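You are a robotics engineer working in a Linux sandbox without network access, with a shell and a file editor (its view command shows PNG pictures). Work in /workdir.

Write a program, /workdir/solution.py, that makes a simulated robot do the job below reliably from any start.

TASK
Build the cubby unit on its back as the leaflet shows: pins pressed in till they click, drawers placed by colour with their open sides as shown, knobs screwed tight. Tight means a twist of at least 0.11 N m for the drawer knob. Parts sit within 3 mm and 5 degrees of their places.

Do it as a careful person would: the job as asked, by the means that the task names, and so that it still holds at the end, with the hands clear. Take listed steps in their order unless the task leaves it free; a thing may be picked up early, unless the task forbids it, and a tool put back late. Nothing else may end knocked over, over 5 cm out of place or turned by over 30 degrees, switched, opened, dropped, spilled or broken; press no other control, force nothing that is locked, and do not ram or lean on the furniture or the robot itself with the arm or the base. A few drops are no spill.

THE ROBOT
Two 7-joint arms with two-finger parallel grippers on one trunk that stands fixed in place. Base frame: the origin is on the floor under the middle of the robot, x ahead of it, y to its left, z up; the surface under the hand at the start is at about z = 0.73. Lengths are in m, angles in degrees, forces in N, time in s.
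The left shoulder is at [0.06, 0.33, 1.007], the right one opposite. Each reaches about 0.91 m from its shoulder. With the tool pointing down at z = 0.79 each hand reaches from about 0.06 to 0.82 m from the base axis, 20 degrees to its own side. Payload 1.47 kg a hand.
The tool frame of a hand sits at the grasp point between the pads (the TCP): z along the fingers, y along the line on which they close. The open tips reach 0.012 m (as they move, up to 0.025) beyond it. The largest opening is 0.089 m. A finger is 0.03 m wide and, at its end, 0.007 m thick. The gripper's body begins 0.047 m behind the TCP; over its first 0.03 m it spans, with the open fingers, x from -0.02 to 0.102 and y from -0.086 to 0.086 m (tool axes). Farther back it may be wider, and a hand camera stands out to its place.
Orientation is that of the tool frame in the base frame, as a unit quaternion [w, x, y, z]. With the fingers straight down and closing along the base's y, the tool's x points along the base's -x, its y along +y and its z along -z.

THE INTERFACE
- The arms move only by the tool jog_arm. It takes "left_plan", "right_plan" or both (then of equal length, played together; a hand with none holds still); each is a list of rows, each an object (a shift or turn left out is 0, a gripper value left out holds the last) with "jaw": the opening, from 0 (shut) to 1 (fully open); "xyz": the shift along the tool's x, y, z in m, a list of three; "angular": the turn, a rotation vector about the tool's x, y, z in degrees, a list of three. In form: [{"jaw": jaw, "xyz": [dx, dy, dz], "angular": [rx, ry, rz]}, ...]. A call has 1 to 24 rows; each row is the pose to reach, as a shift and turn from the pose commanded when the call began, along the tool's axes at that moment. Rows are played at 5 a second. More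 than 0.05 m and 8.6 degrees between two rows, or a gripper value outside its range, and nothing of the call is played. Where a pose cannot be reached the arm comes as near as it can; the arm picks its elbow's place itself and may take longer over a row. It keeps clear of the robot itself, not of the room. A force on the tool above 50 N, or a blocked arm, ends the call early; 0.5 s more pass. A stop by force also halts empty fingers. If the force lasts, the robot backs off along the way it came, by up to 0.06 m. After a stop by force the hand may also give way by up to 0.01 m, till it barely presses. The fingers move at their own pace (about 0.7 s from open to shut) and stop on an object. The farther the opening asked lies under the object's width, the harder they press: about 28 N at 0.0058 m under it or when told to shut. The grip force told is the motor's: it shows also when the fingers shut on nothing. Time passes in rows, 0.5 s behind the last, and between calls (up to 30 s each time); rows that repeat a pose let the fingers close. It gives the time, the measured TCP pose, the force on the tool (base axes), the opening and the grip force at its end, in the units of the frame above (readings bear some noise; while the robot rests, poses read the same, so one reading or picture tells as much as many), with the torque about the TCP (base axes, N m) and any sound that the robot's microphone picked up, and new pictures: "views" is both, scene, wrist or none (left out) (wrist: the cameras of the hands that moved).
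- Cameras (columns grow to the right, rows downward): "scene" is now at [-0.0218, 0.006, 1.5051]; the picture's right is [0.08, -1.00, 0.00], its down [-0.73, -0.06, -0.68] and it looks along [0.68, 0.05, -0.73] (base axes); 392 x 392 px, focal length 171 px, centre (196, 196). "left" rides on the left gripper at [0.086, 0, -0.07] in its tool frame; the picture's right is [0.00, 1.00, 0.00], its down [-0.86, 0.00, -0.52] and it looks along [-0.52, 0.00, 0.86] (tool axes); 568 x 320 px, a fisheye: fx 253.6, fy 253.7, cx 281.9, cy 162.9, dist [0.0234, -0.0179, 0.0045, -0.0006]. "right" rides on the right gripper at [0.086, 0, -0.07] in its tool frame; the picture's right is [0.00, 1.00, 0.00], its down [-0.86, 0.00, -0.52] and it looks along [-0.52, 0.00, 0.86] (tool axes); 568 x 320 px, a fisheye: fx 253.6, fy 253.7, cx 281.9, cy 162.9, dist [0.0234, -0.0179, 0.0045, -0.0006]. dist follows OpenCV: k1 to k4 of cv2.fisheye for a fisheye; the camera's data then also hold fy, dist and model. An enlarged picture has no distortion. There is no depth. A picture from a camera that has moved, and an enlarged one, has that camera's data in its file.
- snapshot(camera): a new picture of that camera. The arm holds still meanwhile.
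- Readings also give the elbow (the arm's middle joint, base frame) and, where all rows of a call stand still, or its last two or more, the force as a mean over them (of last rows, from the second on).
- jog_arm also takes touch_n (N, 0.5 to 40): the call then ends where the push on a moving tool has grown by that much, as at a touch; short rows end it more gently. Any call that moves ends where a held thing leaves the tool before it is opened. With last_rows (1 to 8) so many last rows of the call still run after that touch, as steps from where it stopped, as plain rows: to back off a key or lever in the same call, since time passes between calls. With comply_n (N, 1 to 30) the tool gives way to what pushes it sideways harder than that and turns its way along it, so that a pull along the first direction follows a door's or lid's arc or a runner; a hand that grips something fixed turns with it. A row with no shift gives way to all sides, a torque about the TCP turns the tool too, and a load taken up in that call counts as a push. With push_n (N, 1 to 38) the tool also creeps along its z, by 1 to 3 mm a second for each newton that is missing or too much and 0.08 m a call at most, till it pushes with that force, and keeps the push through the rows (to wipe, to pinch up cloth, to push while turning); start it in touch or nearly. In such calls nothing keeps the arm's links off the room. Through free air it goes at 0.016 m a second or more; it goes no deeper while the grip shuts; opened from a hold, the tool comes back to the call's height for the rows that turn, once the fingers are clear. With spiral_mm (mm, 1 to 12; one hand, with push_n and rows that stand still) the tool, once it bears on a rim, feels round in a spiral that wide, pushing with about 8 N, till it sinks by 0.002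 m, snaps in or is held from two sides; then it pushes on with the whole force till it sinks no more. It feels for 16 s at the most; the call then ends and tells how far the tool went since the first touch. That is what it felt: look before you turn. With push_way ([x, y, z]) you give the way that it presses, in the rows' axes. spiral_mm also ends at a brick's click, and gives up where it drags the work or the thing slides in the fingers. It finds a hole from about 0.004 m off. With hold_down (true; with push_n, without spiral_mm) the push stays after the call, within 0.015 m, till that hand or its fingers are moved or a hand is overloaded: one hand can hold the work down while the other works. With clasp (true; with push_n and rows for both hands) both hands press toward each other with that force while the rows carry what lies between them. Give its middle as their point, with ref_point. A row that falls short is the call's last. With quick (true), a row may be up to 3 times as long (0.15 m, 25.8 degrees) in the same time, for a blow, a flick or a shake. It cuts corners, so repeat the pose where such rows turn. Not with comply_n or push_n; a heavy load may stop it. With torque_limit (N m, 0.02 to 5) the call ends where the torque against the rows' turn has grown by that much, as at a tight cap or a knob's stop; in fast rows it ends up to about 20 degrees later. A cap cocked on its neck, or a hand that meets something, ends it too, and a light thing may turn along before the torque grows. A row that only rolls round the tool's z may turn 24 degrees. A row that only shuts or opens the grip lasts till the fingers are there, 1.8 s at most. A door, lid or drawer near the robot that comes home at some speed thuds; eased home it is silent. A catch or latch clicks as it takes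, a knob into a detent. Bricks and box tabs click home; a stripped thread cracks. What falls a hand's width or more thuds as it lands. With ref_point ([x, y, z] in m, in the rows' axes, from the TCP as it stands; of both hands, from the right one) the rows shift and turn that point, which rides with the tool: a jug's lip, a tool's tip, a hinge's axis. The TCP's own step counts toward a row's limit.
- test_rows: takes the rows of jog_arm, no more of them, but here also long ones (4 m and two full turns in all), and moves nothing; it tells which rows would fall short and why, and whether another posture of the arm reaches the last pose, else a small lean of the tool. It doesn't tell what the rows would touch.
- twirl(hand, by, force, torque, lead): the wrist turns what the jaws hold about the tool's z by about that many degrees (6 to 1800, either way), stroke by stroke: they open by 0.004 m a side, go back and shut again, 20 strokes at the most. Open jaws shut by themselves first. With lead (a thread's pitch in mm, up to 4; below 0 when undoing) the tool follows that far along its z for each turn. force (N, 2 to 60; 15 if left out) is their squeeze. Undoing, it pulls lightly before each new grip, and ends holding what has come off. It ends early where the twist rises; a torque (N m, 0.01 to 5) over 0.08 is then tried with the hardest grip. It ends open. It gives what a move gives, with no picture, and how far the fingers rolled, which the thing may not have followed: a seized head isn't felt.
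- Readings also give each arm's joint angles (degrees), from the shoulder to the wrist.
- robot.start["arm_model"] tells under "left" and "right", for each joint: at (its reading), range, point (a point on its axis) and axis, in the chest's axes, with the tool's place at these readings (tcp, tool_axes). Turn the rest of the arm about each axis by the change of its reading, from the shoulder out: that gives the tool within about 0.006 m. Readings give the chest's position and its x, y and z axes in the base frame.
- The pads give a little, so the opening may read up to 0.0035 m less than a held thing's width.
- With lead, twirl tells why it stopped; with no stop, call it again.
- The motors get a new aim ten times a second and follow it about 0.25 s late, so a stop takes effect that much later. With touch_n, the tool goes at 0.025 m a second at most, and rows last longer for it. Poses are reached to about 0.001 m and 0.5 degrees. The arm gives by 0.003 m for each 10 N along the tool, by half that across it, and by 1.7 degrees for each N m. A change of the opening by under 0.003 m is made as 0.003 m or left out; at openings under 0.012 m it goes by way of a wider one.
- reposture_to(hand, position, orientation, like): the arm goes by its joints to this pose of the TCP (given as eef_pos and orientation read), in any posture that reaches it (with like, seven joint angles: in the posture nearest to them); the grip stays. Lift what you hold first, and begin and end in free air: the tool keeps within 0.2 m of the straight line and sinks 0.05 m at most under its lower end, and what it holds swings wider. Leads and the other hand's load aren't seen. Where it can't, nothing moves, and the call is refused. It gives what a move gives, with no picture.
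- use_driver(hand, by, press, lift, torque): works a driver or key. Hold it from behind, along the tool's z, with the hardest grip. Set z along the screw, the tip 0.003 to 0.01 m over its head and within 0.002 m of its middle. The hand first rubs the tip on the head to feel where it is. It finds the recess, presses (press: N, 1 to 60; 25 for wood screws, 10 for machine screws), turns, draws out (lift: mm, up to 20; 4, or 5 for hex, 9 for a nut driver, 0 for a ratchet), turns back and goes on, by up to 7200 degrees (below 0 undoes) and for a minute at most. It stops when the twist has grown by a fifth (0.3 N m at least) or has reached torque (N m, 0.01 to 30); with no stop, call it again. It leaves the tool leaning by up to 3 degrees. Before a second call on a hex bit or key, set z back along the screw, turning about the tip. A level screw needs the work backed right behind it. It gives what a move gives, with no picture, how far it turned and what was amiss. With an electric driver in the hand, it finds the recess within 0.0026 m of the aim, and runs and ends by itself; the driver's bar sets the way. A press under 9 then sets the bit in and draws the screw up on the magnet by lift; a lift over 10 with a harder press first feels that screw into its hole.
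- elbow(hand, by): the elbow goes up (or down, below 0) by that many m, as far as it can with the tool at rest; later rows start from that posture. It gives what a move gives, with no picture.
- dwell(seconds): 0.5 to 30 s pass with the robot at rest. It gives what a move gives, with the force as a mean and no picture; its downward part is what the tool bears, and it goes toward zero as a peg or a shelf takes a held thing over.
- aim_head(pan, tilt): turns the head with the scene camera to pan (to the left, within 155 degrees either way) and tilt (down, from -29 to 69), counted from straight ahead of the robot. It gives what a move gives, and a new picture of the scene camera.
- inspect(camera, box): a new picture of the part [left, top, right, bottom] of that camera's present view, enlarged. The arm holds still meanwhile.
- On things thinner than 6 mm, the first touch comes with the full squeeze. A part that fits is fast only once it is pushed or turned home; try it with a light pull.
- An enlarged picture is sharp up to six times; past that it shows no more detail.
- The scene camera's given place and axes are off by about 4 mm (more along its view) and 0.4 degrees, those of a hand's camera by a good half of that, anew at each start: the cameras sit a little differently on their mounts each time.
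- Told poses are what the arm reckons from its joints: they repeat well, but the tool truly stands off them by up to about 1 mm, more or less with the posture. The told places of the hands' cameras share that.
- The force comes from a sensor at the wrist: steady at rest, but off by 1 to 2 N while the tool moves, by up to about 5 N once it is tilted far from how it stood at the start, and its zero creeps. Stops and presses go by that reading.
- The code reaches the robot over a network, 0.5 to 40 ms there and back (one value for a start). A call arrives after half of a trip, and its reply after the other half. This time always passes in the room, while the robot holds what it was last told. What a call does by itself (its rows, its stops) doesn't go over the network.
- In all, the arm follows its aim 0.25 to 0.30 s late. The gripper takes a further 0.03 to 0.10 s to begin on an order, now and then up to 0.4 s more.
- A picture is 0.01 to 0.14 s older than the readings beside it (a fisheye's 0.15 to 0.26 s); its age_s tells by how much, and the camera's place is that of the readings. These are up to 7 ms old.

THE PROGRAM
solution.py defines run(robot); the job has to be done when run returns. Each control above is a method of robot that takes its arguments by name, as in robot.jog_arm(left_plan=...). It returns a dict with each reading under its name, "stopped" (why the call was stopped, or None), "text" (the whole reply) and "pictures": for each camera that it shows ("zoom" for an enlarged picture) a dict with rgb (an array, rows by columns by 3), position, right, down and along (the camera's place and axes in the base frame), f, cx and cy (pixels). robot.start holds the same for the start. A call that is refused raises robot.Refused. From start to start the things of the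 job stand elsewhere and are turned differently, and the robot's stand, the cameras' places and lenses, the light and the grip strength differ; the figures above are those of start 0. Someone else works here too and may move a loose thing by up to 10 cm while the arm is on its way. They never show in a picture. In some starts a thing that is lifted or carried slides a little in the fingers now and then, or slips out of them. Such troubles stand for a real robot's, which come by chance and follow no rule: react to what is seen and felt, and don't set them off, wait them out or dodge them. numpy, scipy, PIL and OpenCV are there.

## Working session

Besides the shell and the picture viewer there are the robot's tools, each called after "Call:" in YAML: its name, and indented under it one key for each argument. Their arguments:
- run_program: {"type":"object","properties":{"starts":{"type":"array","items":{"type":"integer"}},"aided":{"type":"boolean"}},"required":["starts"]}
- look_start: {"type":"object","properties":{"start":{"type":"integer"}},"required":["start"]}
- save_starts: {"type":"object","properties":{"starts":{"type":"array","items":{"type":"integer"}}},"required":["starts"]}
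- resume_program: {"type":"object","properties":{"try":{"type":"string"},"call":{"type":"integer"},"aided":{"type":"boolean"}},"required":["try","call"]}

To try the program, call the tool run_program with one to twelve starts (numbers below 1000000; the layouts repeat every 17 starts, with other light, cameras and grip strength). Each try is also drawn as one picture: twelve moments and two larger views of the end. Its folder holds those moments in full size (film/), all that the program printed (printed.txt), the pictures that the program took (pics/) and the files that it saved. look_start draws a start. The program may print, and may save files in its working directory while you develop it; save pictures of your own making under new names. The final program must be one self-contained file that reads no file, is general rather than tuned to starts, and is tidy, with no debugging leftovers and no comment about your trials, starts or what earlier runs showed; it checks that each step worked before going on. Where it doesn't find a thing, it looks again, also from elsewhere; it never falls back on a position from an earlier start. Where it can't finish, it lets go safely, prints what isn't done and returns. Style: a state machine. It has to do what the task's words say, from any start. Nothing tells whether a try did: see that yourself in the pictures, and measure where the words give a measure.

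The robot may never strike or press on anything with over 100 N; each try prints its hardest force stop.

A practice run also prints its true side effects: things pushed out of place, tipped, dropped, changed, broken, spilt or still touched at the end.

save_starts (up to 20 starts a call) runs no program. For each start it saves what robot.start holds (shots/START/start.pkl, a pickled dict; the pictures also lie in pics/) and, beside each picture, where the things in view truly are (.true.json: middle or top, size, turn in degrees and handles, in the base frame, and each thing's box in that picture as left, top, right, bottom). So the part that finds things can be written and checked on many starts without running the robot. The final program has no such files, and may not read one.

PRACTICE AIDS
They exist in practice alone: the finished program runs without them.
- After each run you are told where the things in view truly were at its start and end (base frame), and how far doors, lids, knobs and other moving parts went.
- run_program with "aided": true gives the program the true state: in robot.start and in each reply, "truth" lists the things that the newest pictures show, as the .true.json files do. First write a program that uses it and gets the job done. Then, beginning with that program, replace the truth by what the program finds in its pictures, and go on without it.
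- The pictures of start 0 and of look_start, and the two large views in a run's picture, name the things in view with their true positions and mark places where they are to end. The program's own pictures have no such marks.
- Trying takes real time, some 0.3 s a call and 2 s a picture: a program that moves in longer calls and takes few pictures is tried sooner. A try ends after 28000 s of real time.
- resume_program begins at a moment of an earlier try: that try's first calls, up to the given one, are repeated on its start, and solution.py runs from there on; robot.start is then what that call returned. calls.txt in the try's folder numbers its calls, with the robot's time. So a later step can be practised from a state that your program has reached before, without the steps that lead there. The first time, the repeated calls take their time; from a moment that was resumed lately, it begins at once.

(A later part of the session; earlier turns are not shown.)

```bash
cd /workdir; for s in 4 5 7 0; do echo "== $s"; grep -E "!!|STEP|twirl" runs/017_start$s/log.txt | cut -c1-175; done
```

```text
== 4
 163.5 STEP 0 side panel left [-149.8  270.    66. ] y90 t0.0 lean 0 roll -80 g [  0.    0.  -15.1] w12 FIT 0.4 cpu 0.3
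 189.1 STEP 1 side panel left [-88.9 270.3  65.9] y90 t0.0 lean 0 roll -81 g [  0.    0.  -15.1] w12 FIT 0.0 cpu 0.0
 217.2 STEP 2 shelf board left [ 30.8 300.1  57.9] y90 t0.0 lean 0 roll -87 g [  0.    0.  -15.1] w12 FIT 0.0 cpu 0.3
 247.9 STEP 3 shelf board left [-28.1 300.9  57.9] y-90 t0.0 lean 0 roll 94 g [  0.    0.  -15.1] w12 FIT 0.0 cpu 0.1
 296.9 STEP 4 shelf board left [ 91.3 300.6  57.9] y90 t0.0 lean 0 roll -87 g [  0.    0.  -15.1] w12 FIT 0.0 cpu 0.1
 323.6 STEP 5 locking pin right [-216.3 -354.7   36. ] y-0 t0.0 lean 15 roll 110 g [-0.  -5.4  8.3] w16 FIT 1.8 cpu 1.0
 371.6 STEP 6 locking pin right [-236.1 -224.    24.1] y-0 t0.0 lean 0 roll 97 g [0. 0. 9.] w16 FIT 0.9 cpu 0.6
 413.6 STEP 7 locking pin right [-202.  -247.6   36.1] y-0 t0.0 lean 0 roll -16 g [0. 0. 9.] w16 FIT 1.3 cpu 0.7
 450.2 STEP 8 locking pin right [-196.8 -312.4   36. ] y-0 t0.0 lean 0 roll -4 g [0. 0. 9.] w16 FIT 0.9 cpu 0.9
 483.9 STEP 9 divider left [-159.8   -0.5   66. ] y90 t0.0 lean 0 roll -44 g [  0.    0.  -15.1] w12 FIT 0.0 cpu 0.2
 529.7 STEP 10 divider left [-159.6   94.7   65.9] y92 t0.0 lean 0 roll -52 g [  0.    0.  -15.1] w12 FIT 0.0 cpu 0.1
 563.5 STEP 11 divider right [-159.3  -95.5   66. ] y90 t0.0 lean 0 roll 54 g [  0.    0.  -15.1] w12 FIT 0.0 cpu 0.1
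 599.4 STEP 12 green drawer right [ -34.  -199.9   68.1] y110 t0.0 lean 0 roll -84 g [-18.    0.   12.6] w50 FIT 0.8 cpu 0.2
 633.7 STEP 13 blue drawer right [  59.6 -198.9   68.1] y20 t0.0 lean 0 roll 96 g [0.  0.  8.7] w53 FIT 1.0 cpu 0.2
 664.7 STEP 14 yellow drawer right [ -11.8 -305.9   68.1] y-95 t0.0 lean 0 roll -8 g [0.  0.  8.7] w53 FIT 1.6 cpu 0.2
 694.4 STEP 15 red drawer right [  69.9 -343.    68.1] y-103 t0.0 lean 0 roll -12 g [0.  0.  8.7] w53 FIT 2.1 cpu 0.1
 734.3 !! FIT: the red drawer is held otherwise than planned
 794.1 !! FIT: the red drawer does not go in
 849.4 !! FIT: the red drawer does not go in
 903.5 !! FIT: the red drawer does not go in
 958.3 !! FIT: the red drawer does not go in
1014.0 !! FIT: the red drawer does not go in
1027.8 !! Not done: red drawer, knob, knob, knob, knob.
== 5
 164.3 STEP 0 side panel left [-149.1  269.9   66. ] y90 t0.0 lean 0 roll -88 g [  0.    0.  -15.1] w12 FIT 0.0 cpu 0.2
 190.7 STEP 1 side panel left [-88.7 270.5  66. ] y90 t0.0 lean 0 roll -88 g [  0.    0.  -15.1] w12 FIT 0.0 cpu 0.0
 221.6 STEP 2 shelf board left [ 90.  299.4  58. ] y-90 t0.0 lean 0 roll 88 g [  0.    0.  -15.1] w12 FIT 0.0 cpu 0.3
 256.3 STEP 3 shelf board left [ 28.4 300.1  58. ] y90 t0.0 lean 0 roll -92 g [  0.    0.  -15.1] w12 FIT 0.0 cpu 0.1
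 286.8 STEP 4 shelf board left [-30.5 299.7  57.9] y-90 t0.0 lean 0 roll 87 g [  0.    0.  -15.1] w12 FIT 0.0 cpu 0.1
 325.2 STEP 5 locking pin left [-198.7 -213.1   36. ] y0 t0.0 lean 0 roll 65 g [0. 0. 9.] w16 FIT 0.9 cpu 1.0
 365.6 STEP 6 locking pin right [-159.8 -243.4   40.7] y0 t0.8 lean 1 roll -86 g [0. 0. 9.] w16 FIT 0.9 cpu 0.9
 405.5 STEP 7 locking pin right [-168.9 -363.3   36. ] y0 t0.0 lean 15 roll 101 g [-0.  -5.4 14.3] w16 FIT 1.3 cpu 0.9
 443.9 STEP 8 locking pin right [-187.9 -302.5   36. ] y0 t0.0 lean 0 roll -18 g [ 0.  0. 15.] w16 FIT 0.8 cpu 0.8
 480.3 STEP 9 divider left [-160.2   92.4   66. ] y91 t0.0 lean 0 roll -55 g [  0.    0.  -15.1] w12 FIT 0.0 cpu 0.2
 513.5 STEP 10 divider left [-160.5   -0.9   66. ] y90 t0.0 lean 0 roll -44 g [  0.    0.  -15.1] w12 FIT 0.0 cpu 0.1
 545.9 STEP 11 divider left [-159.6  -96.4   66. ] y90 t0.0 lean 0 roll -36 g [  0.    0.  -15.1] w12 FIT 0.0 cpu 0.1
 615.1 STEP 12 green drawer right [  -5.1 -185.2   68.1] y-123 t0.0 lean 0 roll -57 g [0.  0.  8.7] w53 FIT 1.0 cpu 0.3
 645.8 !! FIT: the green drawer is held otherwise than planned
 668.1 STEP 13 blue drawer right [ 106.6 -206.3   68.1] y-72 t0.0 lean 0 roll -0 g [0.  0.  8.7] w53 FIT 1.0 cpu 0.2
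 701.7 STEP 14 yellow drawer right [  -6.9 -315.6   68.1] y-106 t0.0 lean 0 roll -25 g [0.  0.  8.7] w53 FIT 1.6 cpu 0.2
 732.3 STEP 15 red drawer right [  75.6 -327.1   68.2] y99 t0.0 lean 0 roll -89 g [18.   0.  12.6] w50 FIT 1.2 cpu 0.2
 769.4 STEP 16 knob right [-135.9 -413.2   10.3] y-0 t0.0 lean 0 roll -84 g [ 0.   0.  14.9] w24 FIT 0.2 cpu 0.5
 871.5    #578 twirl {'by': 900, 'lead': 1.0, 'torque': 0.16}  [] tcp [-32.1 -64.8 121.2] w35.5
 939.7    #579 twirl {'by': 900, 'lead': 1.0, 'torque': 0.16}  [] tcp [-33.5 -65.7 119.9] w35.5
 976.1    #580 twirl {'by': 900, 'lead': 1.0, 'torque': 0.16} the twist at the wrist rose to the torque asked for [] tcp [-33.5 -67.6 120.4] w35.5
 978.7 STEP 17 knob right [-106.1 -246.1   10.2] y0 t0.1 lean 0 roll 7 g [ 0.   0.  14.9] w24 FIT 0.2 cpu 0.4
1059.3    #606 twirl {'by': 900, 'lead': 1.0, 'torque': 0.16}  [] tcp [ 32.1 -65.3 120.5] w35.5
1120.3    #607 twirl {'by': 900, 'lead': 1.0, 'torque': 0.16}  [] tcp [ 31.2 -66.5 119.7] w35.5
1155.2    #608 twirl {'by': 900, 'lead': 1.0, 'torque': 0.16} the twist at the wrist rose to the torque asked for [] tcp [ 31.3 -66.5 119.2] w35.5
1157.1 STEP 18 knob right [ -69.1 -190.7   10. ] y0 t0.0 lean 0 roll -88 g [ 0.   0.  14.9] w24 FIT 0.2 cpu 0.2
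1233.9    #633 twirl {'by': 900, 'lead': 1.0, 'torque': 0.16}  [] tcp [ 31.4  -1.2 123.6] w35.5
1293.9    #634 twirl {'by': 900, 'lead': 1.0, 'torque': 0.16}  [] tcp [ 32.3  -1.2 123.9] w35.5
1295.4    #635 twirl {'by': 900, 'lead': 1.0, 'torque': 0.16} the grip shut on nothing [] tcp [ 32.8  -0.8 127.4] w0.0
1297.8 !! FASTEN: the knob did not get tight: the grip shut on nothing
1565.0 STEP 18 knob right [-127.4 -292.6   10.1] y0 t0.0 lean 0 roll -16 g [0.  0.  8.9] w24 FIT 0.7 cpu 0.1
1587.1 !! FIT: the right hand did not get there: it fell short
1600.5 !! FIT: the right hand did not get there: it fell short
1614.9 !! FIT: the right hand did not get there: it fell short
1627.7 !! FIT: the right hand did not get there: it fell short
1637.7 !! Not done: knob, knob.
== 7
 161.5 STEP 0 side panel left [-150.4  270.2   66. ] y90 t0.0 lean 0 roll -75 g [  0.    0.  -15.1] w12 FIT 0.4 cpu 0.3
 187.6 STEP 1 side panel left [-90.3 270.7  66. ] y90 t0.0 lean 0 roll -78 g [  0.    0.  -15.1] w12 FIT 0.0 cpu 0.0
 230.2 STEP 2 shelf board left [-29.8 300.7  58. ] y-90 t0.0 lean 0 roll 95 g [  0.    0.  -15.1] w12 FIT 0.0 cpu 0.3
 265.0 STEP 3 shelf board left [ 89.6 300.4  58. ] y90 t0.0 lean 0 roll -87 g [  0.    0.  -15.1] w12 FIT 0.0 cpu 0.1
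 295.0 STEP 4 shelf board left [ 30.4 300.7  58. ] y90 t0.0 lean 0 roll -86 g [  0.    0.  -15.1] w12 FIT 0.0 cpu 0.1
 324.1 STEP 5 locking pin right [-203.7 -273.7   36. ] y-0 t0.0 lean 15 roll -13 g [ 5.4 -0.   8.3] w16 FIT 1.8 cpu 0.9
 361.9 STEP 6 locking pin right [-161.4 -160.9   36. ] y-0 t0.0 lean 0 roll 52 g [0. 0. 9.] w16 FIT 0.9 cpu 0.7
 397.7 STEP 7 locking pin right [-236.3 -310.4   24. ] y-0 t0.0 lean 15 roll -5 g [ 5.4 -0.   8.3] w16 FIT 1.8 cpu 0.9
 431.2 STEP 8 locking pin right [-209.4 -238.    -0.2] y-4 t68.9 lean 9 roll -27 g [-18.2   0.    4.5] w16 FIT 6.3 cpu 2.3
 471.9 STEP 9 divider left [-160.    96.    65.8] y90 t0.1 lean 0 roll -43 g [  0.    0.  -15.1] w12 FIT 0.0 cpu 0.2
 505.7 STEP 10 divider right [-161.   -94.7   65.9] y90 t0.1 lean 0 roll 43 g [  0.    0.  -15.1] w12 FIT 0.0 cpu 0.1
 552.9 STEP 11 divider left [-160.5    0.    65.8] y-89 t0.1 lean 0 roll -33 g [  0.    0.  -15.1] w12 FIT 0.0 cpu 0.1
 595.9 STEP 12 green drawer right [ -11.4 -215.    68. ] y-82 t0.1 lean 0 roll -9 g [0.  0.  8.7] w53 FIT 1.0 cpu 0.2
 630.0 STEP 13 blue drawer right [  96.2 -198.2   68.1] y82 t0.1 lean 0 roll -23 g [0.  0.  8.7] w53 FIT 3.2 cpu 0.2
 664.5 STEP 14 yellow drawer right [ -11.1 -305.    68.1] y-95 t0.1 lean 0 roll -9 g [0.  0.  8.7] w53 FIT 1.6 cpu 0.2
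 698.2 STEP 15 red drawer right [ 114.5 -327.1   68.1] y19 t0.1 lean 0 roll 109 g [0.  0.  8.7] w53 FIT 1.6 cpu 0.1
 730.5 STEP 16 knob right [ -75.1 -407.4   10. ] y-0 t0.1 lean 0 roll -16 g [ 0.   0.  14.9] w24 FIT 0.2 cpu 0.5
 808.9    #568 twirl {'by': 900, 'lead': 1.0, 'torque': 0.16}  [] tcp [-31.3 -65.9 119.6] w35.1
 867.0    #569 twirl {'by': 900, 'lead': 1.0, 'torque': 0.16}  [] tcp [-29.6 -66.1 119.4] w35.5
 900.8    #570 twirl {'by': 900, 'lead': 1.0, 'torque': 0.16} the twist at the wrist rose to the torque asked for [] tcp [-30.8 -65.  119.1] w35.5
 902.8 STEP 17 knob right [ -96.1 -307.5    9.9] y-0 t0.1 lean 0 roll -35 g [ 0.   0.  14.9] w24 FIT 0.2 cpu 0.4
 984.9    #594 twirl {'by': 900, 'lead': 1.0, 'torque': 0.16}  [] tcp [ 32.3 -66.9 121.2] w35.5
1044.7    #595 twirl {'by': 900, 'lead': 1.0, 'torque': 0.16}  [] tcp [ 32.3 -64.6 121.3] w35.5
1090.4    #596 twirl {'by': 900, 'lead': 1.0, 'torque': 0.16} the grip shut on nothing [] tcp [ 33.  -64.6 127.2] w0.0
1092.7 !! FASTEN: the knob did not get tight: the grip shut on nothing
1108.8 STEP 17 knob right [ -75.  -236.     9.9] y-0 t0.1 lean 0 roll -47 g [ 0.   0.  14.9] w24 FIT 0.2 cpu 0.5
1129.0 !! FIT: the right hand did not get there: it fell short
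1140.7 !! FIT: the right hand did not get there: it fell short
1152.9 !! FIT: the right hand did not get there: it fell short
1165.1 !! FIT: the right hand did not get there: it fell short
1176.8 !! FIT: the right hand did not get there: it fell short
1185.5 !! Not done: knob, knob, knob.
== 0
 164.2 STEP 0 side panel left [-149.6  270.9   66. ] y90 t0.0 lean 0 roll -86 g [ 35.    0.  -15.1] w12 FIT 0.4 cpu 0.3
 189.8 STEP 1 side panel left [-89.4 270.9  66. ] y90 t0.0 lean 0 roll -82 g [  0.    0.  -15.1] w12 FIT 0.0 cpu 0.0
 225.2 STEP 2 shelf board left [ 29.5 299.6  58. ] y90 t0.0 lean 15 roll -80 g [ -5.4   0.  -15.9] w12 FIT 0.3 cpu 0.3
 258.2 STEP 3 shelf board left [-31.1 302.   58. ] y-90 t0.0 lean 0 roll 93 g [  0.    0.  -15.1] w12 FIT 0.0 cpu 0.1
 292.9 STEP 4 shelf board left [ 89.3 300.6  58. ] y-90 t0.0 lean 0 roll 93 g [  0.    0.  -15.1] w12 FIT 0.0 cpu 0.1
 331.0 STEP 5 locking pin left [-149.6 -155.8   35.9] y-0 t0.0 lean 0 roll -38 g [0. 0. 9.] w16 FIT 0.9 cpu 0.9
 370.1 STEP 6 locking pin right [-198.6 -354.8   35.9] y-0 t0.0 lean 0 roll 4 g [0. 0. 9.] w16 FIT 0.9 cpu 0.5
 410.8 STEP 7 locking pin right [-180.7 -278.3   35.8] y-0 t0.0 lean 0 roll -68 g [ 0.  0. 15.] w16 FIT 1.2 cpu 0.8
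 444.4 !! FASTEN: the locking pin did not go home
 476.2 STEP 8 locking pin right [-192.3 -239.5   35.8] y-0 t0.0 lean 0 roll -15 g [ 0.  0. 15.] w16 FIT 0.8 cpu 0.8
 511.3 STEP 9 divider right [-160.3    0.2   65.8] y-90 t0.0 lean 0 roll 48 g [  0.    0.  -15.1] w12 FIT 0.0 cpu 0.2
 539.8 STEP 10 divider left [-161.8  -94.3   65.8] y-91 t0.0 lean 0 roll -41 g [  0.    0.  -15.1] w12 FIT 0.0 cpu 0.1
 575.4 STEP 11 divider left [-160.1   95.5   65.8] y-90 t0.0 lean 0 roll -58 g [  0.    0.  -15.1] w12 FIT 0.0 cpu 0.1
 606.4 STEP 12 green drawer right [ -38.  -221.2   67.8] y-68 t0.0 lean 0 roll 10 g [0.  0.  8.7] w53 FIT 1.0 cpu 0.2
 637.9 STEP 13 blue drawer right [  35.7 -192.4   67.8] y92 t0.0 lean 0 roll -100 g [-18.    0.   12.6] w50 FIT 1.3 cpu 0.2
 671.7 STEP 14 yellow drawer right [ -12.6 -305.2   67.8] y-95 t0.0 lean 0 roll -8 g [0.  0.  8.7] w53 FIT 2.3 cpu 0.2
 702.2 STEP 15 red drawer right [ 246.  -248.5    2.3] y179 t90.0 lean 15 roll 16 g [ 35.9   0.  -78.8] w50 SET_DOWN 15.3 cpu 2.9
 729.0 STEP 15 red drawer right [  19.8 -280.4   14.5] y179 t90.0 lean 60 roll 108 g [27.3  0.  10.1] w50 FIT 2.5 cpu 2.8
 768.7 STEP 16 knob right [ -60.5 -368.     9.8] y-0 t0.0 lean 0 roll 4 g [ 0.   0.  14.9] w24 FIT 0.2 cpu 0.5
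 850.8    #582 twirl {'by': 900, 'lead': 1.0, 'torque': 0.16}  [] tcp [-32.5 -66.6 120.4] w35.5
 909.7    #583 twirl {'by': 900, 'lead': 1.0, 'torque': 0.16}  [] tcp [-32.1 -68.3 119.8] w35.5
 943.8    #584 twirl {'by': 900, 'lead': 1.0, 'torque': 0.16} the twist at the wrist rose to the torque asked for [] tcp [-30.9 -65.2 119.6] w35.5
 945.7 STEP 17 knob right [-107.9 -394.     9.8] y-0 t0.0 lean 0 roll 9 g [ 0.   0.  14.9] w24 FIT 0.2 cpu 0.3
1027.6    #608 twirl {'by': 900, 'lead': 1.0, 'torque': 0.16}  [] tcp [ 31.6 -67.1 122.1] w35.5
1087.6    #609 twirl {'by': 900, 'lead': 1.0, 'torque': 0.16}  [] tcp [ 32.2 -68.5 122.6] w35.5
1130.8    #610 twirl {'by': 900, 'lead': 1.0, 'torque': 0.16} the grip shut on nothing [] tcp [ 33.2 -71.  127.1] w0.0
1133.1 !! FASTEN: the knob did not get tight: the grip shut on nothing
1169.3    #631 twirl {'by': 900, 'lead': 1.0, 'torque': 0.16} the twist at the wrist rose to the torque asked for [] tcp [ 31.  -68.3 112.8] w35.2
1171.2 STEP 18 knob right [ -95.6 -250.7    9.8] y-0 t0.0 lean 0 roll -40 g [ 0.   0.  14.9] w24 FIT 0.9 cpu 0.2
1251.0    #653 twirl {'by': 900, 'lead': 1.0, 'torque': 0.16}  [] tcp [ 32.7  -0.8 122. ] w35.5
1311.5    #654 twirl {'by': 900, 'lead': 1.0, 'torque': 0.16}  [] tcp [ 32.3  -2.4 122.2] w35.5
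1348.7    #655 twirl {'by': 900, 'lead': 1.0, 'torque': 0.16} the grip shut on nothing [] tcp [ 32.8  -2.5 127.3] w0.0
1351.0 !! FASTEN: the knob did not get tight: the grip shut on nothing
1594.9 STEP 18 knob right [ -95.5 -194.1    9.8] y-0 t0.0 lean 0 roll -107 g [ 0.   0.  14.9] w24 FIT 0.9 cpu 0.2
1619.5 !! FIT: the right hand did not get there: it fell short
1631.6 !! FIT: the right hand did not get there: it fell short
1644.0 !! FIT: the right hand did not get there: it fell short
1654.2 !! Not done: knob, knob.
```

```bash
cd /workdir; awk '$1>=694 && $1<760' runs/017_start4/log.txt | cut -c1-220; grep "drawer" runs/017_start4/log.txt | grep red | head -5 | cut -c1-200; for s in 4 5 7 0; do echo "== $s"; awk '/STEP/{if(n)printf "%s:%d/%d ",n,c,a; n=$3;c=0;a=0} /touch_n.: (12|10|7|8|4)}.*stopped/{c++} /align/{a++} END{print ""}' runs/017_start$s/log.txt; grep -c reposture runs/017_start$s/log.txt; grep -c "fall short" runs/017_start$s/log.txt; done
```

```text
 694.4   align [-0.1 -0.3] -0.06 aside [ 0.6 -0.1  0.2] eye [-96. 227. 263.]
 694.4   confirm yellow drawer [110, 111] True 0.47>0.56 d [-0.9 -0.  -0.7] rot 0.4 [31.1 -0.  79.3] y-90 t0.4 ERR[ 0.5 -1.  -0.4] ty-90.0 tt0 [0.0, -1.58, -0.7, -1.28]
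 694.4 STEP 15 red drawer right [  69.9 -343.    68.1] y-103 t0.0 lean 0 roll -12 g [0.  0.  8.7] w53 FIT 2.1 cpu 0.1
 694.4 PICK #512
 701.0   confirm red drawer [112] True 0.43>0.51 d [-2.2  1.1  0. ] rot 0.0 [  67.7 -342.    68.2] y-103 t0.0 ERR[-2.2  0.4  0.4] ty-13.0 tt0 [0.0, -0.05, -0.13, -0.12]
 708.9   leg FIT [ 32.   66.7 102. ] y-90 t0.0 2.1
 708.9 FIT #523
 715.8   align [-0.1 -0.1] -0.08 aside [ 0.3  0.1 -0.3] eye [-95. 293. 261.]
 715.8   confirm red drawer [113, 114] True 0.19>0.27 d [0.5 0.  1.1] rot 2.4 [ 33.4  66.9 180.6] y-90 t2.4 ERR[-0.6 -0.8  0.5] ty0.0 tt0 [0.0, -0.06, -0.11, -0.15]
 719.5    #531 jog_arm {'touch_n': 8} stopped in row 6 (right hand): touch [] tcp [ 33.   67.1 156.5] w50.0
 720.4   align [0.  0.1] -0.04 aside [ 0.3 -0.4 -0.5] eye [-96. 293. 261.]
 720.4   confirm red drawer [115, 116] True 0.24>0.27 d [-0.2  0.4  0.8] rot 0.7 [ 31.4  67.3 156.1] y-90 t0.7 ERR[-0.5 -0.8  1.4] ty0.0 tt4 [0.0, -0.12, -0.08, -0.17]
 724.1    #536 jog_arm {'touch_n': 8} stopped in row 6 (right hand): touch [] tcp [ 31.9  67.  156.1] w50.0
 725.1   align [0. 0.] -0.01 aside [ 0.1 -0.4 -0.5] eye [-96. 292. 260.]
 725.1   confirm red drawer [117, 118] True 0.22>0.27 d [ 0.6  0.3 -0.1] rot 1.8 [ 32.1  66.6 155.9] y-90 t1.8 ERR[-0.6 -0.7  1. ] ty0.0 tt5 [0.0, -0.18, -0.07, -0.18]
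 728.8    #541 jog_arm {'touch_n': 8} stopped in row 7 (right hand): touch [] tcp [ 33.8  66.5 154.5] w50.0
 729.8   align [-0.1 -0.1] 0.02 aside [ 0.2 -0.4 -0.4] eye [-96. 292. 261.]
 729.8   confirm red drawer [119, 120] True 0.25>0.28 d [-0.1  0.  -0.3] rot 1.2 [ 32.9  66.9 155.9] y-90 t1.2 ERR[-0.5 -1.5  0. ] ty0.0 tt4 [0.0, -0.23, -0.02, -0.23]
 733.4    #546 jog_arm {'touch_n': 8} stopped in row 7 (right hand): touch [] tcp [ 30.1  66.2 155.7] w50.4
 734.3   align [ 0.  -0.2] -0.01 aside [ 0.4 -0.4 -0.2] eye [-96. 293. 261.]
 734.3   confirm red drawer [121, 122] True 0.20>0.31 d [ 0.4 -0.2  0.5] rot 2.1 [ 31.1  65.9 156.6] y90 t1.9 ERR[ 0.1 -1.1  0.7] ty0.0 tt5 [0.0, -0.32, -0.02, -0.32]
 734.3 !! FIT: the red drawer is held otherwise than planned
 734.3 RECOVER #549
 736.0   leg FIT [ 32.   66.7 102. ] y-90 t0.0 3.9
 736.0 FIT #550
 749.8   align [0.3 0.3] 0.03 aside [ 0.4  0.5 -0.7] eye [-98. 294. 260.]
 749.8   confirm red drawer [123, 124] True 0.24>0.24 d [ 0.1  0.1 -0.4] rot 0.2 [ 31.3  66.8 179.6] y-90 t0.2 ERR[ 1.7 -0.9 -0. ] ty-180.0 tt3 [0.0, -0.39, -0.06, -0.27]
 753.4    #561 jog_arm {'touch_n': 8} stopped in row 6 (right hand): touch [] tcp [ 34.3  67.1 155.7] w50.4
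 754.4   align [0.1 0.5] 0.06 aside [ 0.8 -0.  -0.5] eye [-98. 293. 260.]
 754.4   confirm red drawer [125, 126] True 0.29>0.29 d [-0.1  0.1  0.3] rot 0.1 [ 32.2  66.5 155.2] y-90 t0.3 ERR[ 1.7 -0.7  0.6] ty-180.0 tt3 [0.0, -0.51, -0.1, -0.27]
 758.0    #566 jog_arm {'touch_n': 8} stopped in row 6 (right hand): touch [] tcp [ 33.7  67.2 155.7] w50.4
 759.0   align [ 0.3 -0.3] -0.01 aside [ 1.  -0.1 -0.3] eye [-97. 293. 260.]
 759.0   confirm red drawer [127, 128] True 0.28>0.28 d [-0.4  0.1 -0.3] rot 0.0 [ 31.7  67.  155.3] y-90 t0.3 ERR[ 1.9 -0.5  0.7] ty-180.0 tt4 [0.0, -0.6, -0.12, -0.23]
  92.7   update [15, 16, 17, 18] [-130. -290.   20.] y-0 t0.0 cpu 9 missing {'side panel': 2, 'shelf board': 3, 'divider': 3, 'blue drawer': 1, 'red drawer': 1}
 122.0     + red drawer 0.51 [  71.3 -342.9   68. ] y-103 t0.0 ERR[ 0.  -0.7  0.4] ty-13.0 tt0
 694.4 STEP 15 red drawer right [  69.9 -343.    68.1] y-103 t0.0 lean 0 roll -12 g [0.  0.  8.7] w53 FIT 2.1 cpu 0.1
 701.0   confirm red drawer [112] True 0.43>0.51 d [-2.2  1.1  0. ] rot 0.0 [  67.7 -342.    68.2] y-103 t0.0 ERR[-2.2  0.4  0.4] ty-13.0 tt0 [0.0, -0.05, -0.13, -0.12]
 715.8   confirm red drawer [113, 114] True 0.19>0.27 d [0.5 0.  1.1] rot 2.4 [ 33.4  66.9 180.6] y-90 t2.4 ERR[-0.6 -0.8  0.5] ty0.0 tt0 [0.0, -0.06, -0.11, -0.15]
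== 4
1:0/2 2:0/2 3:0/2 4:0/2 5:1/3 6:0/2 7:1/3 8:0/2 9:1/3 10:0/2 11:0/2 12:0/2 13:0/2 14:0/2 
2
0
== 5
1:0/2 2:0/2 3:0/2 4:0/2 5:0/2 6:0/2 7:0/2 8:0/2 9:0/2 10:0/2 11:3/5 12:2/5 13:0/2 14:0/2 15:0/2 16:1/2 17:1/2 18:1/1 
13
0
== 7
1:3/5 2:0/2 3:0/2 4:0/2 5:0/2 6:0/2 7:0/2 8:0/2 9:0/2 10:1/3 11:1/2 12:1/3 13:0/2 14:0/2 15:0/2 16:1/2 17:1/1 
3
0
== 0
1:1/2 2:0/2 3:0/2 4:0/2 5:0/2 6:0/2 7:0/2 8:0/2 9:0/2 10:0/2 11:0/2 12:0/2 13:0/2 14:0/2 15:1/0 15:0/2 16:1/2 17:1/2 18:1/1 
12
0
```

```bash
cd /workdir; wc -l parts/*.py dbg.py; cat build.sh; cat parts/00_head.py parts/10_shapes.py
```

```text
   189 parts/00_head.py
   179 parts/10_shapes.py
   212 parts/20_rig.py
   424 parts/30_vision.py
    34 parts/35_eyes.py
   199 parts/40_world.py
   133 parts/45_plan.py
   557 parts/50_job.py
    92 dbg.py
  2019 total
#!/bin/sh
# build.sh final | build.sh STOP_AT
cd /workdir; cat parts/*.py > solution.py
if [ "$1" != final ]; then cat dbg.py >> solution.py; echo "STOP_AT = ${1:-100}" >> solution.py; fi
python3 -c "import solution"
"""Builds the cubby unit on its back panel as the leaflet shows.

Poses are 4 x 4 matrices in the base frame, lengths are in m, angles in degrees.
The unit's frame lies in the middle of the back panel's upper face.
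"""
import itertools
import re
from collections import Counter, namedtuple
from contextlib import suppress
from enum import Enum, auto
from functools import cache, cached_property

import cv2
import numpy as np
from numpy.linalg import inv, norm
from scipy import ndimage
from scipy.spatial.transform import Rotation

X, Y, Z = np.eye(3)


class Trouble(Exception):
    """A step did not go as it should."""


class OutOfReach(Trouble):
    """An arm cannot go the way that was planned for it."""


# ---------------------------------------------------------------- geometry

def shift(*offset):
    pose = np.eye(4)
    pose[:3, 3] = np.ravel(offset)
    return pose


def turn(axis, degrees=1.0):
    pose = np.eye(4)
    pose[:3, :3] = Rotation.from_rotvec(np.radians(degrees) * np.asarray(axis, float)).as_matrix()
    return pose


def raised(pose, height):
    return shift(0, 0, height) @ pose


def apply(pose, points):
    return np.asarray(points) @ pose[:3, :3].T + pose[:3, 3]


def unit(vector):
    return vector / np.maximum(norm(vector, axis=-1, keepdims=True), 1e-9)


def rotvec(pose):
    return Rotation.from_matrix(pose[:3, :3]).as_rotvec(degrees=True)


def bearing(vector):
    return np.degrees(np.arctan2(vector[..., 1], vector[..., 0]))


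def angle_between(a, b):
    return np.degrees(np.arctan2(norm(np.cross(a, b), axis=-1), (a * b).sum(-1)))


def wrapped(degrees):
    return (degrees + 180) % 360 - 180


def frame(origin, y_axis, z_axis):
    """The pose with this z axis whose y axis is as near to the given one as can be."""
    z_axis = unit(np.asarray(z_axis, float))
    x_axis = unit(np.cross(y_axis, z_axis))
    pose = shift(origin)
    pose[:3, :3] = np.column_stack([x_axis, np.cross(z_axis, x_axis), z_axis])
    return pose


def apart(a, b, lever=0.05):
    """How far poses differ, with a turn counted as the way that it makes at the end of the lever."""
    return norm((a - b)[..., :3, :], axis=-2) @ [lever / 2, lever / 2, lever / 2, 1]


def moved(pose, step, axes):
    """The pose after a step of shift and turn that is told in the given axes."""
    return axes @ shift(step[:3]) @ turn(step[3:]) @ inv(axes) @ pose


class Table:
    """Arrays with one row for each item."""

    def __init__(self, *columns):
        self.columns = columns

    def __len__(self):
        return len(self.columns[0])

    def __add__(self, other):
        return type(self)(*map(np.concatenate, zip(self.columns, other.columns)))

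    def __radd__(self, _):
        return self

    def __getitem__(self, which):
        return type(self)(*(column[which] for column in self.columns))


class Solids(Table):
    """A set of boxes and of cylinders round their own z axis."""

    def __init__(self, *columns):
        super().__init__(*columns)
        self.centre, self.axes, self.half, self.is_round = columns

    @classmethod
    def of(cls, *spans, is_round=False):
        """Each span is (x from, x to, y from, y to, z from, z to)."""
        spans = np.array(spans, float).reshape(-1, 3, 2)
        count = len(spans)
        return cls(spans.mean(2), np.tile(np.eye(3), (count, 1, 1)),
                   abs(spans[..., 1] - spans[..., 0]) / 2, np.full(count, is_round))

    @classmethod
    def rod(cls, radius, low, high):
        return cls.of((-radius, radius, -radius, radius, low, high), is_round=True)

    def at(self, poses):
        """These solids at a pose, or at each of several poses."""
        poses = np.reshape(poses, (-1, 1, 4, 4))
        centres = (poses[..., :3, :3] @ self.centre[..., None])[..., 0] + poses[..., :3, 3]
        return Solids(centres.reshape(-1, 3), (poses[..., :3, :3] @ self.axes).reshape(-1, 3, 3),
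                      np.tile(self.half, (len(poses), 1)), np.tile(self.is_round, len(poses)))

    def extent(self, directions):
        """How far each solid reaches from its centre along its (solids, ..., 3) directions."""
        local = abs(directions.reshape(len(self), -1, 3) @ self.axes) * self.half[:, None]
        across = np.where(self.is_round[:, None], np.hypot(local[..., 0], local[..., 1]),
                          local[..., 0] + local[..., 1])
        return (across + local[..., 2]).reshape(directions.shape[:-1])

    def bounds(self):
        extent = self.extent(np.tile(np.eye(3), (len(self), 1, 1)))
        return self.centre - extent, self.centre + extent

    def bottom(self):
        return self.bounds()[0][:, 2].min()

    def gaps(self, poses, other, sweeps=np.zeros(3), horizon=0.012):
        """At each pose, the least gap to the other solids on the way of its sweep; the horizon at most."""
        gaps = np.full(len(poses), horizon)
        sweeps = np.broadcast_to(sweeps, (len(poses), 3))
        other_low, other_high = other.bounds()
        for first in range(0, len(poses), 200):
            own = self.at(poses[first:first + 200])
            sweep = np.repeat(sweeps[first:first + 200], len(self), 0)
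            low, high = own.bounds()
            low, high = low + np.minimum(sweep, 0) - horizon, high + np.maximum(sweep, 0) + horizon
            near = np.nonzero(((low.min(0) < other_high) & (high.max(0) > other_low)).all(1))[0]
            i, j = np.nonzero(((low[:, None] < other_high[near]) & (high[:, None] > other_low[near])).all(2))
            if len(i):
                np.minimum.at(gaps, first + i // len(self), own[i].separations(other[near[j]], sweep[i]))
        return gaps

    def gap(self, other):
        return self.gaps(np.eye(4)[None], other)[0]

    def separations(self, other, sweeps):
        """The widest gap along any parting axis between each swept solid and its counterpart."""
        between = other.centre - self.centre - sweeps / 2
        own, theirs = self.axes.transpose(0, 2, 1), other.axes.transpose(0, 2, 1)
        axes = unit(np.concatenate([own, theirs, np.cross(own[:, :, None], theirs[:, None]).reshape(-1, 9, 3),
                                    np.cross(own, sweeps[:, None]), (between * [1, 1, 0])[:, None]], 1))
        gaps = (abs(axes @ between[..., None]) - abs(axes @ sweeps[..., None]) / 2)[..., 0]
        return np.where(norm(axes, axis=2) > 0.5, gaps - self.extent(axes) - other.extent(axes), -1).max(1)

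    def hide(self, eye, points, grown=-0.0004):
        """Which points lie behind or in these solids, seen from the eye."""
        sight = unit(points.mean(0) - eye)
        spread = norm(np.cross(points - eye, sight), axis=1).max()
        near = self[norm(np.cross(self.centre - eye, sight), axis=1) < spread + norm(self.half, axis=1)]
        half = near.half * np.where(near.is_round[:, None], [0.7, 0.7, 1], 1) + grown
        start = np.einsum('ni,nij->nj', eye - near.centre, near.axes)[:, None]
        way = (points - eye) @ near.axes
        way = np.where(abs(way) < 1e-9, 1e-9, way)
        first, second = (-half[:, None] - start) / way, (half[:, None] - start) / way
        enter, leave = np.minimum(first, second).max(2), np.maximum(first, second).min(2)
        return ((enter < leave) & (enter < 1) & (leave > 0)).any(0)


# ---------------------------------------------------------------- the kit

BOARD, HEIGHT, SLOT, TENON = 0.012, 0.07, 0.0128, 0.008
TABLE_HEIGHT = 0.73
MAT_LEVEL, TABLE_LEVEL = -0.012, -0.024
COLOURS = ('wood', 'beech', 'black', 'mat', 'white', 'brass', 'red', 'yellow', 'green', 'blue')
Grip = namedtuple('Grip', 'point axis width cost')


class Marks(Table):
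    """What a camera sees of a thing: points on its edges, and coloured points on its faces.

    A mark has a point, the edge's direction and the normals of the two faces that meet there,
    the radius by which the edge is eased, and a tag: EDGE, OUTLINE or the index of a colour.
    """

    EDGE, OUTLINE = -1, -2

    def __init__(self, *columns):
        super().__init__(*columns)
        self.point, self.way, self.first, self.second, self.radius, self.tag = columns

    @classmethod
    def along(cls, start, end, first, second, radius, tag, step):
        count = max(1, round(norm(end - start) / step))
        points = start + (np.arange(count)[:, None] + 0.5) / count * (end - start)
        return cls(points, *(np.repeat([value], count, 0)
                             for value in (unit(end - start), first, second, radius, tag)))

    @classmethod
    def paint(cls, start, end, normal, colour, step):
        return cls.along(np.array(start), np.array(end), normal, normal, 0.0, COLOURS.index(colour), step)

    @classmethod
    def prism(cls, outline, low, high, wall, cap, radius=0.0, step=0.004):
        """An anticlockwise outline, drawn out along z."""
        corners = np.array([(x, y, 0) for x, y in outline])
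        ends = np.roll(corners, -1, 0)
        normals = np.cross(unit(ends - corners), Z)
        marks = []
        for start, end, normal, before in zip(corners, ends, normals, np.roll(normals, 1, 0)):
            marks.append(cls.along(start + low * Z, start + high * Z, before, normal, radius, cls.EDGE, step))
            for level, side, share in ((low, -Z, 0.3), (high, Z, 0.7)):
                marks.append(cls.along(start + level * Z, end + level * Z, normal, side, radius, cls.EDGE, step))
                band, inset = (low + share * (high - low)) * Z, level * Z - 0.004 * normal
                marks.append(cls.paint(start + band, end + band, normal, wall, 4 * step))
                marks.append(cls.paint(start + inset, end + inset, side, cap, 3 * step))
        return sum(marks)

    @classmethod
    def hole(cls, radius):
        """The rim of a hole that goes down from the origin."""
        rim = cls.along(radius * X - 1e-5 * Y, radius * X + 1e-5 * Y, Z, Z, 0.0, cls.EDGE, 1)
        return sum(rim.at(turn(Z, degrees)) for degrees in range(0, 360, 15))

    @classmethod
    def lathe(cls, profile, colour):
        """A profile of radii and heights, from the top down, turned round z."""
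        points = np.array([(radius, 0, z) for radius, z in profile])
        normals = np.cross(unit(np.diff(points, axis=0)), Y)
        marks = []
        for k, (start, end, normal) in enumerate(zip(points, points[1:], normals)):
            if k and np.cross(normals[k - 1], normal) @ Y > 0:
                tag = cls.EDGE if max(abs(normals[k - 1:k + 1, 2])) > 0.99 else cls.OUTLINE
                marks.append(cls.along(start - 1e-5 * Y, start + 1e-5 * Y, normals[k - 1], normal, 0.0, tag, 1))
            if abs(start[2] - end[2]) > 0.004:
                marks.append(cls.along(start, end, *(apply(turn(Z, side), normal) for side in (-7.5, 7.5)),
                                       0.0, cls.OUTLINE, 0.002))
            if norm(end - start) > 0.005:
                marks.append(cls.paint(start, end, normal, colour, 0.015))
        return sum(sum(marks).at(turn(Z, degrees)) for degrees in range(0, 360, 15))

    def at(self, pose):
        turned = (column @ pose[:3, :3].T for column in (self.way, self.first, self.second))
        return Marks(apply(pose, self.point), *turned, self.radius, self.tag)

    def some(self, count):
        return self[np.random.default_rng(0).permutation(len(self))[:count]]


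def rectangle(half_x, half_y):
    return [(-half_x, -half_y), (half_x, -half_y), (half_x, half_y), (-half_x, half_y)]


class Shape:
    """A kind of thing. Its frame lies in the middle of its body's top.

    Its pegs go into other things, and its seats are the points of its top that take other things.
    """

    def __init__(self, name, size, body, marks, pegs=None, grips=(), turns=(0,), seats=((0, 0, 0),)):
        self.name, self.size, self.grips, self.seats = name, np.array(size), grips, seats
        self.body, self.solids = body, body + pegs if pegs else body
        self.symmetry = [turn(Z, degrees) for degrees in turns]
        self.is_round = len(turns) > 2
        self.middle = -Z * size[2] / 2
        self.marks = marks
        self.sample, self.sketch = (marks[marks.tag < 0].some(count * (8 if self.is_round else 3))
                                    + marks[marks.tag >= 0].some(count) for count in (48, 16))


def board(name, length, face, notches=(), slots=(), tenons=()):
    """A board on edge, with notches from above, slots from below and tenons."""
    def steps(level, places, width, rise):
        return [(x + side * width / 2, level + up * rise)
                for x in places for side, up in ((-1, 0), (-1, 1), (1, 1), (1, 0))]

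    end, half = length / 2, BOARD / 2
    lower = steps(-HEIGHT, slots, SLOT, 0.046) + steps(-HEIGHT, tenons, 0.024, -TENON)
    outline = [(-end, -HEIGHT), *lower, (end, -HEIGHT), (end, 0), *steps(0, notches, SLOT, -0.024)[::-1], (-end, 0)]
    cuts = [-end, *(x + side * SLOT / 2 for x in notches + slots for side in (-1, 1)), end]
    body = Solids.of((-end, end, -half, half, -0.024 if slots else -HEIGHT, -0.024 if notches else 0),
                     *((a, b, -half, half, -HEIGHT, 0) for a, b in zip(cuts[::2], cuts[1::2]) if len(cuts) > 2))
    pegs = Solids.of(*((x - 0.012, x + 0.012, -half, half, -HEIGHT - TENON, -HEIGHT) for x in tenons))
    marks = Marks.prism(outline, -half, half, 'wood', face, 0.002).at(turn(X, 90))
    seats = [(x, 0, 0) for x in slots]
    marks = sum([marks, *(Marks.hole(0.0033).at(shift(seat)) for seat in seats)])
    places = (0, -0.035, 0.035, -0.064, 0.064) if length > 0.1 else (0,)
    grips = [Grip((x, 0, z), Y, BOARD, abs(x) * 30 + cost) for x in places for z, cost in ((-0.036, 0), (-0.02, 1.5))]
    if length > 0.1:
        grips += [Grip((x, 0, -HEIGHT / 2), Z, HEIGHT, 1 + abs(x) * 10) for x in (0, -0.064, 0.064)]
    else:
        grips += [Grip((0, 0, z), X, length, 1) for z in (-0.012, -0.035, -0.058)]
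    return Shape(name, (length, BOARD, HEIGHT), body, marks, pegs, grips, (0, 180), seats)


def drawer(colour):
    """A drawer on its back end: the front with its stud is on top, the open side faces -y."""
    x, y = 0.0265, 0.025
    body = Marks.prism(rectangle(x, y), -0.08, -0.008, 'beech', 'beech')
    front = Marks.prism(rectangle(x - 0.008, y - 0.008), -0.008, 0, colour, colour)
    marks = (body[(body.tag < 0) | (body.first @ Y > -0.5)] + front[front.tag >= 0]
             + Marks.prism(rectangle(x, y), -0.008, 0, colour, colour))
    grips = [Grip((0, 0, -0.0095), X, 2 * x, 0)]
    grips += [Grip((0, side * 0.017, z), X, 2 * x, 1) for side in (-1, 1) for z in (-0.008, -0.072)]
    grips += [Grip((side * 0.018, 0, z), Y, 2 * y, 2) for side in (-1, 1) for z in (-0.006, -0.074)]
    return Shape(f'{colour} drawer', (2 * x, 2 * y, 0.08), Solids.of((-x, x, -y, y, -0.08, 0)), marks,
                 Solids.rod(0.003, 0, 0.009), grips)


def turned_part(name, colour, head, stem, profile):
    """A round head of 12 mm height on a stem; the profile is in mm."""
    profile = np.array([(0, 0), *profile, (0, profile[-1][1])]) / 1000
    grips = [Grip((0, 0, -0.012), Y, head, 0), Grip((0, 0, -0.006), Y, head, 0.7)]
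    return Shape(name, (head, head, 0.012), Solids.rod(head / 2, -0.012, 0), Marks.lathe(profile, colour),
                 Solids.rod(stem / 2, profile[-1, 1], -0.012), grips, range(0, 360, 30))


def back_panel():
    x, y = 0.088, 0.125
    solids = Solids.of((-x, x, -y, y, -BOARD, 0))
    marks = Marks.prism(rectangle(x, y), -BOARD, 0, 'wood', 'wood')
    marks = marks[(marks.second @ Z > 0.5) & (np.minimum(*(abs(marks.point[:, :2]) - (x, y)).T) < -0.008)]
    mortise = Marks.prism(rectangle(0.0124, SLOT / 2), -BOARD, 0, 'wood', 'wood')
    mortise = mortise[(mortise.second @ Z > 0.5) & (mortise.tag < 0)]
    for place in (*itertools.product((-0.032, 0.032), (-0.1, -0.1 / 3, 0.1)), (0.032, 0.1 / 3)):
        marks += mortise.at(shift(*place, 0))
    around = Marks.prism(rectangle(x + 0.022, y + 0.022), -0.02, -BOARD, 'mat', 'mat', step=0.012)
    return Shape('back panel', (2 * x, 2 * y, BOARD), solids, marks + around[(around.first @ Z > 0.5)])


def block(name, size, colour, step=0.004):
    x, y, z = size
    return Shape(name, size, Solids.of((-x / 2, x / 2, -y / 2, y / 2, -z, 0)),
                 Marks.prism(rectangle(x / 2, y / 2), -z, 0, colour, colour, step=step), turns=(0, 180))


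PANEL = back_panel()
SIDE = board('side panel', 0.176, 'black', notches=(-0.064, 0, 0.064), tenons=(-0.032, 0.032))
SHELF = board('shelf board', 0.25, 'wood', slots=(-0.1, 0.1))
DIVIDER = board('divider', 0.051, 'black', tenons=(0,))
PIN = turned_part('locking pin', 'brass', 0.016, 0.006,
                  [(6.5, 0), (8, -1.5), (8, -10.5), (6.5, -12), (3, -12), (3, -45), (2, -48)])
KNOB = turned_part('knob', 'beech', 0.024, 0.018, [(9.9, 0), (12, -3), (12, -9), (9, -14), (9, -22)])
DRAWERS = {colour: drawer(colour) for colour in ('red', 'yellow', 'green', 'blue')}
PIN_BLOCK = block('block', (0.17, 0.026, 0.026), 'beech')
LEAFLET = block('leaflet', (0.297, 0.42, 0.002), 'white', 0.01)
```

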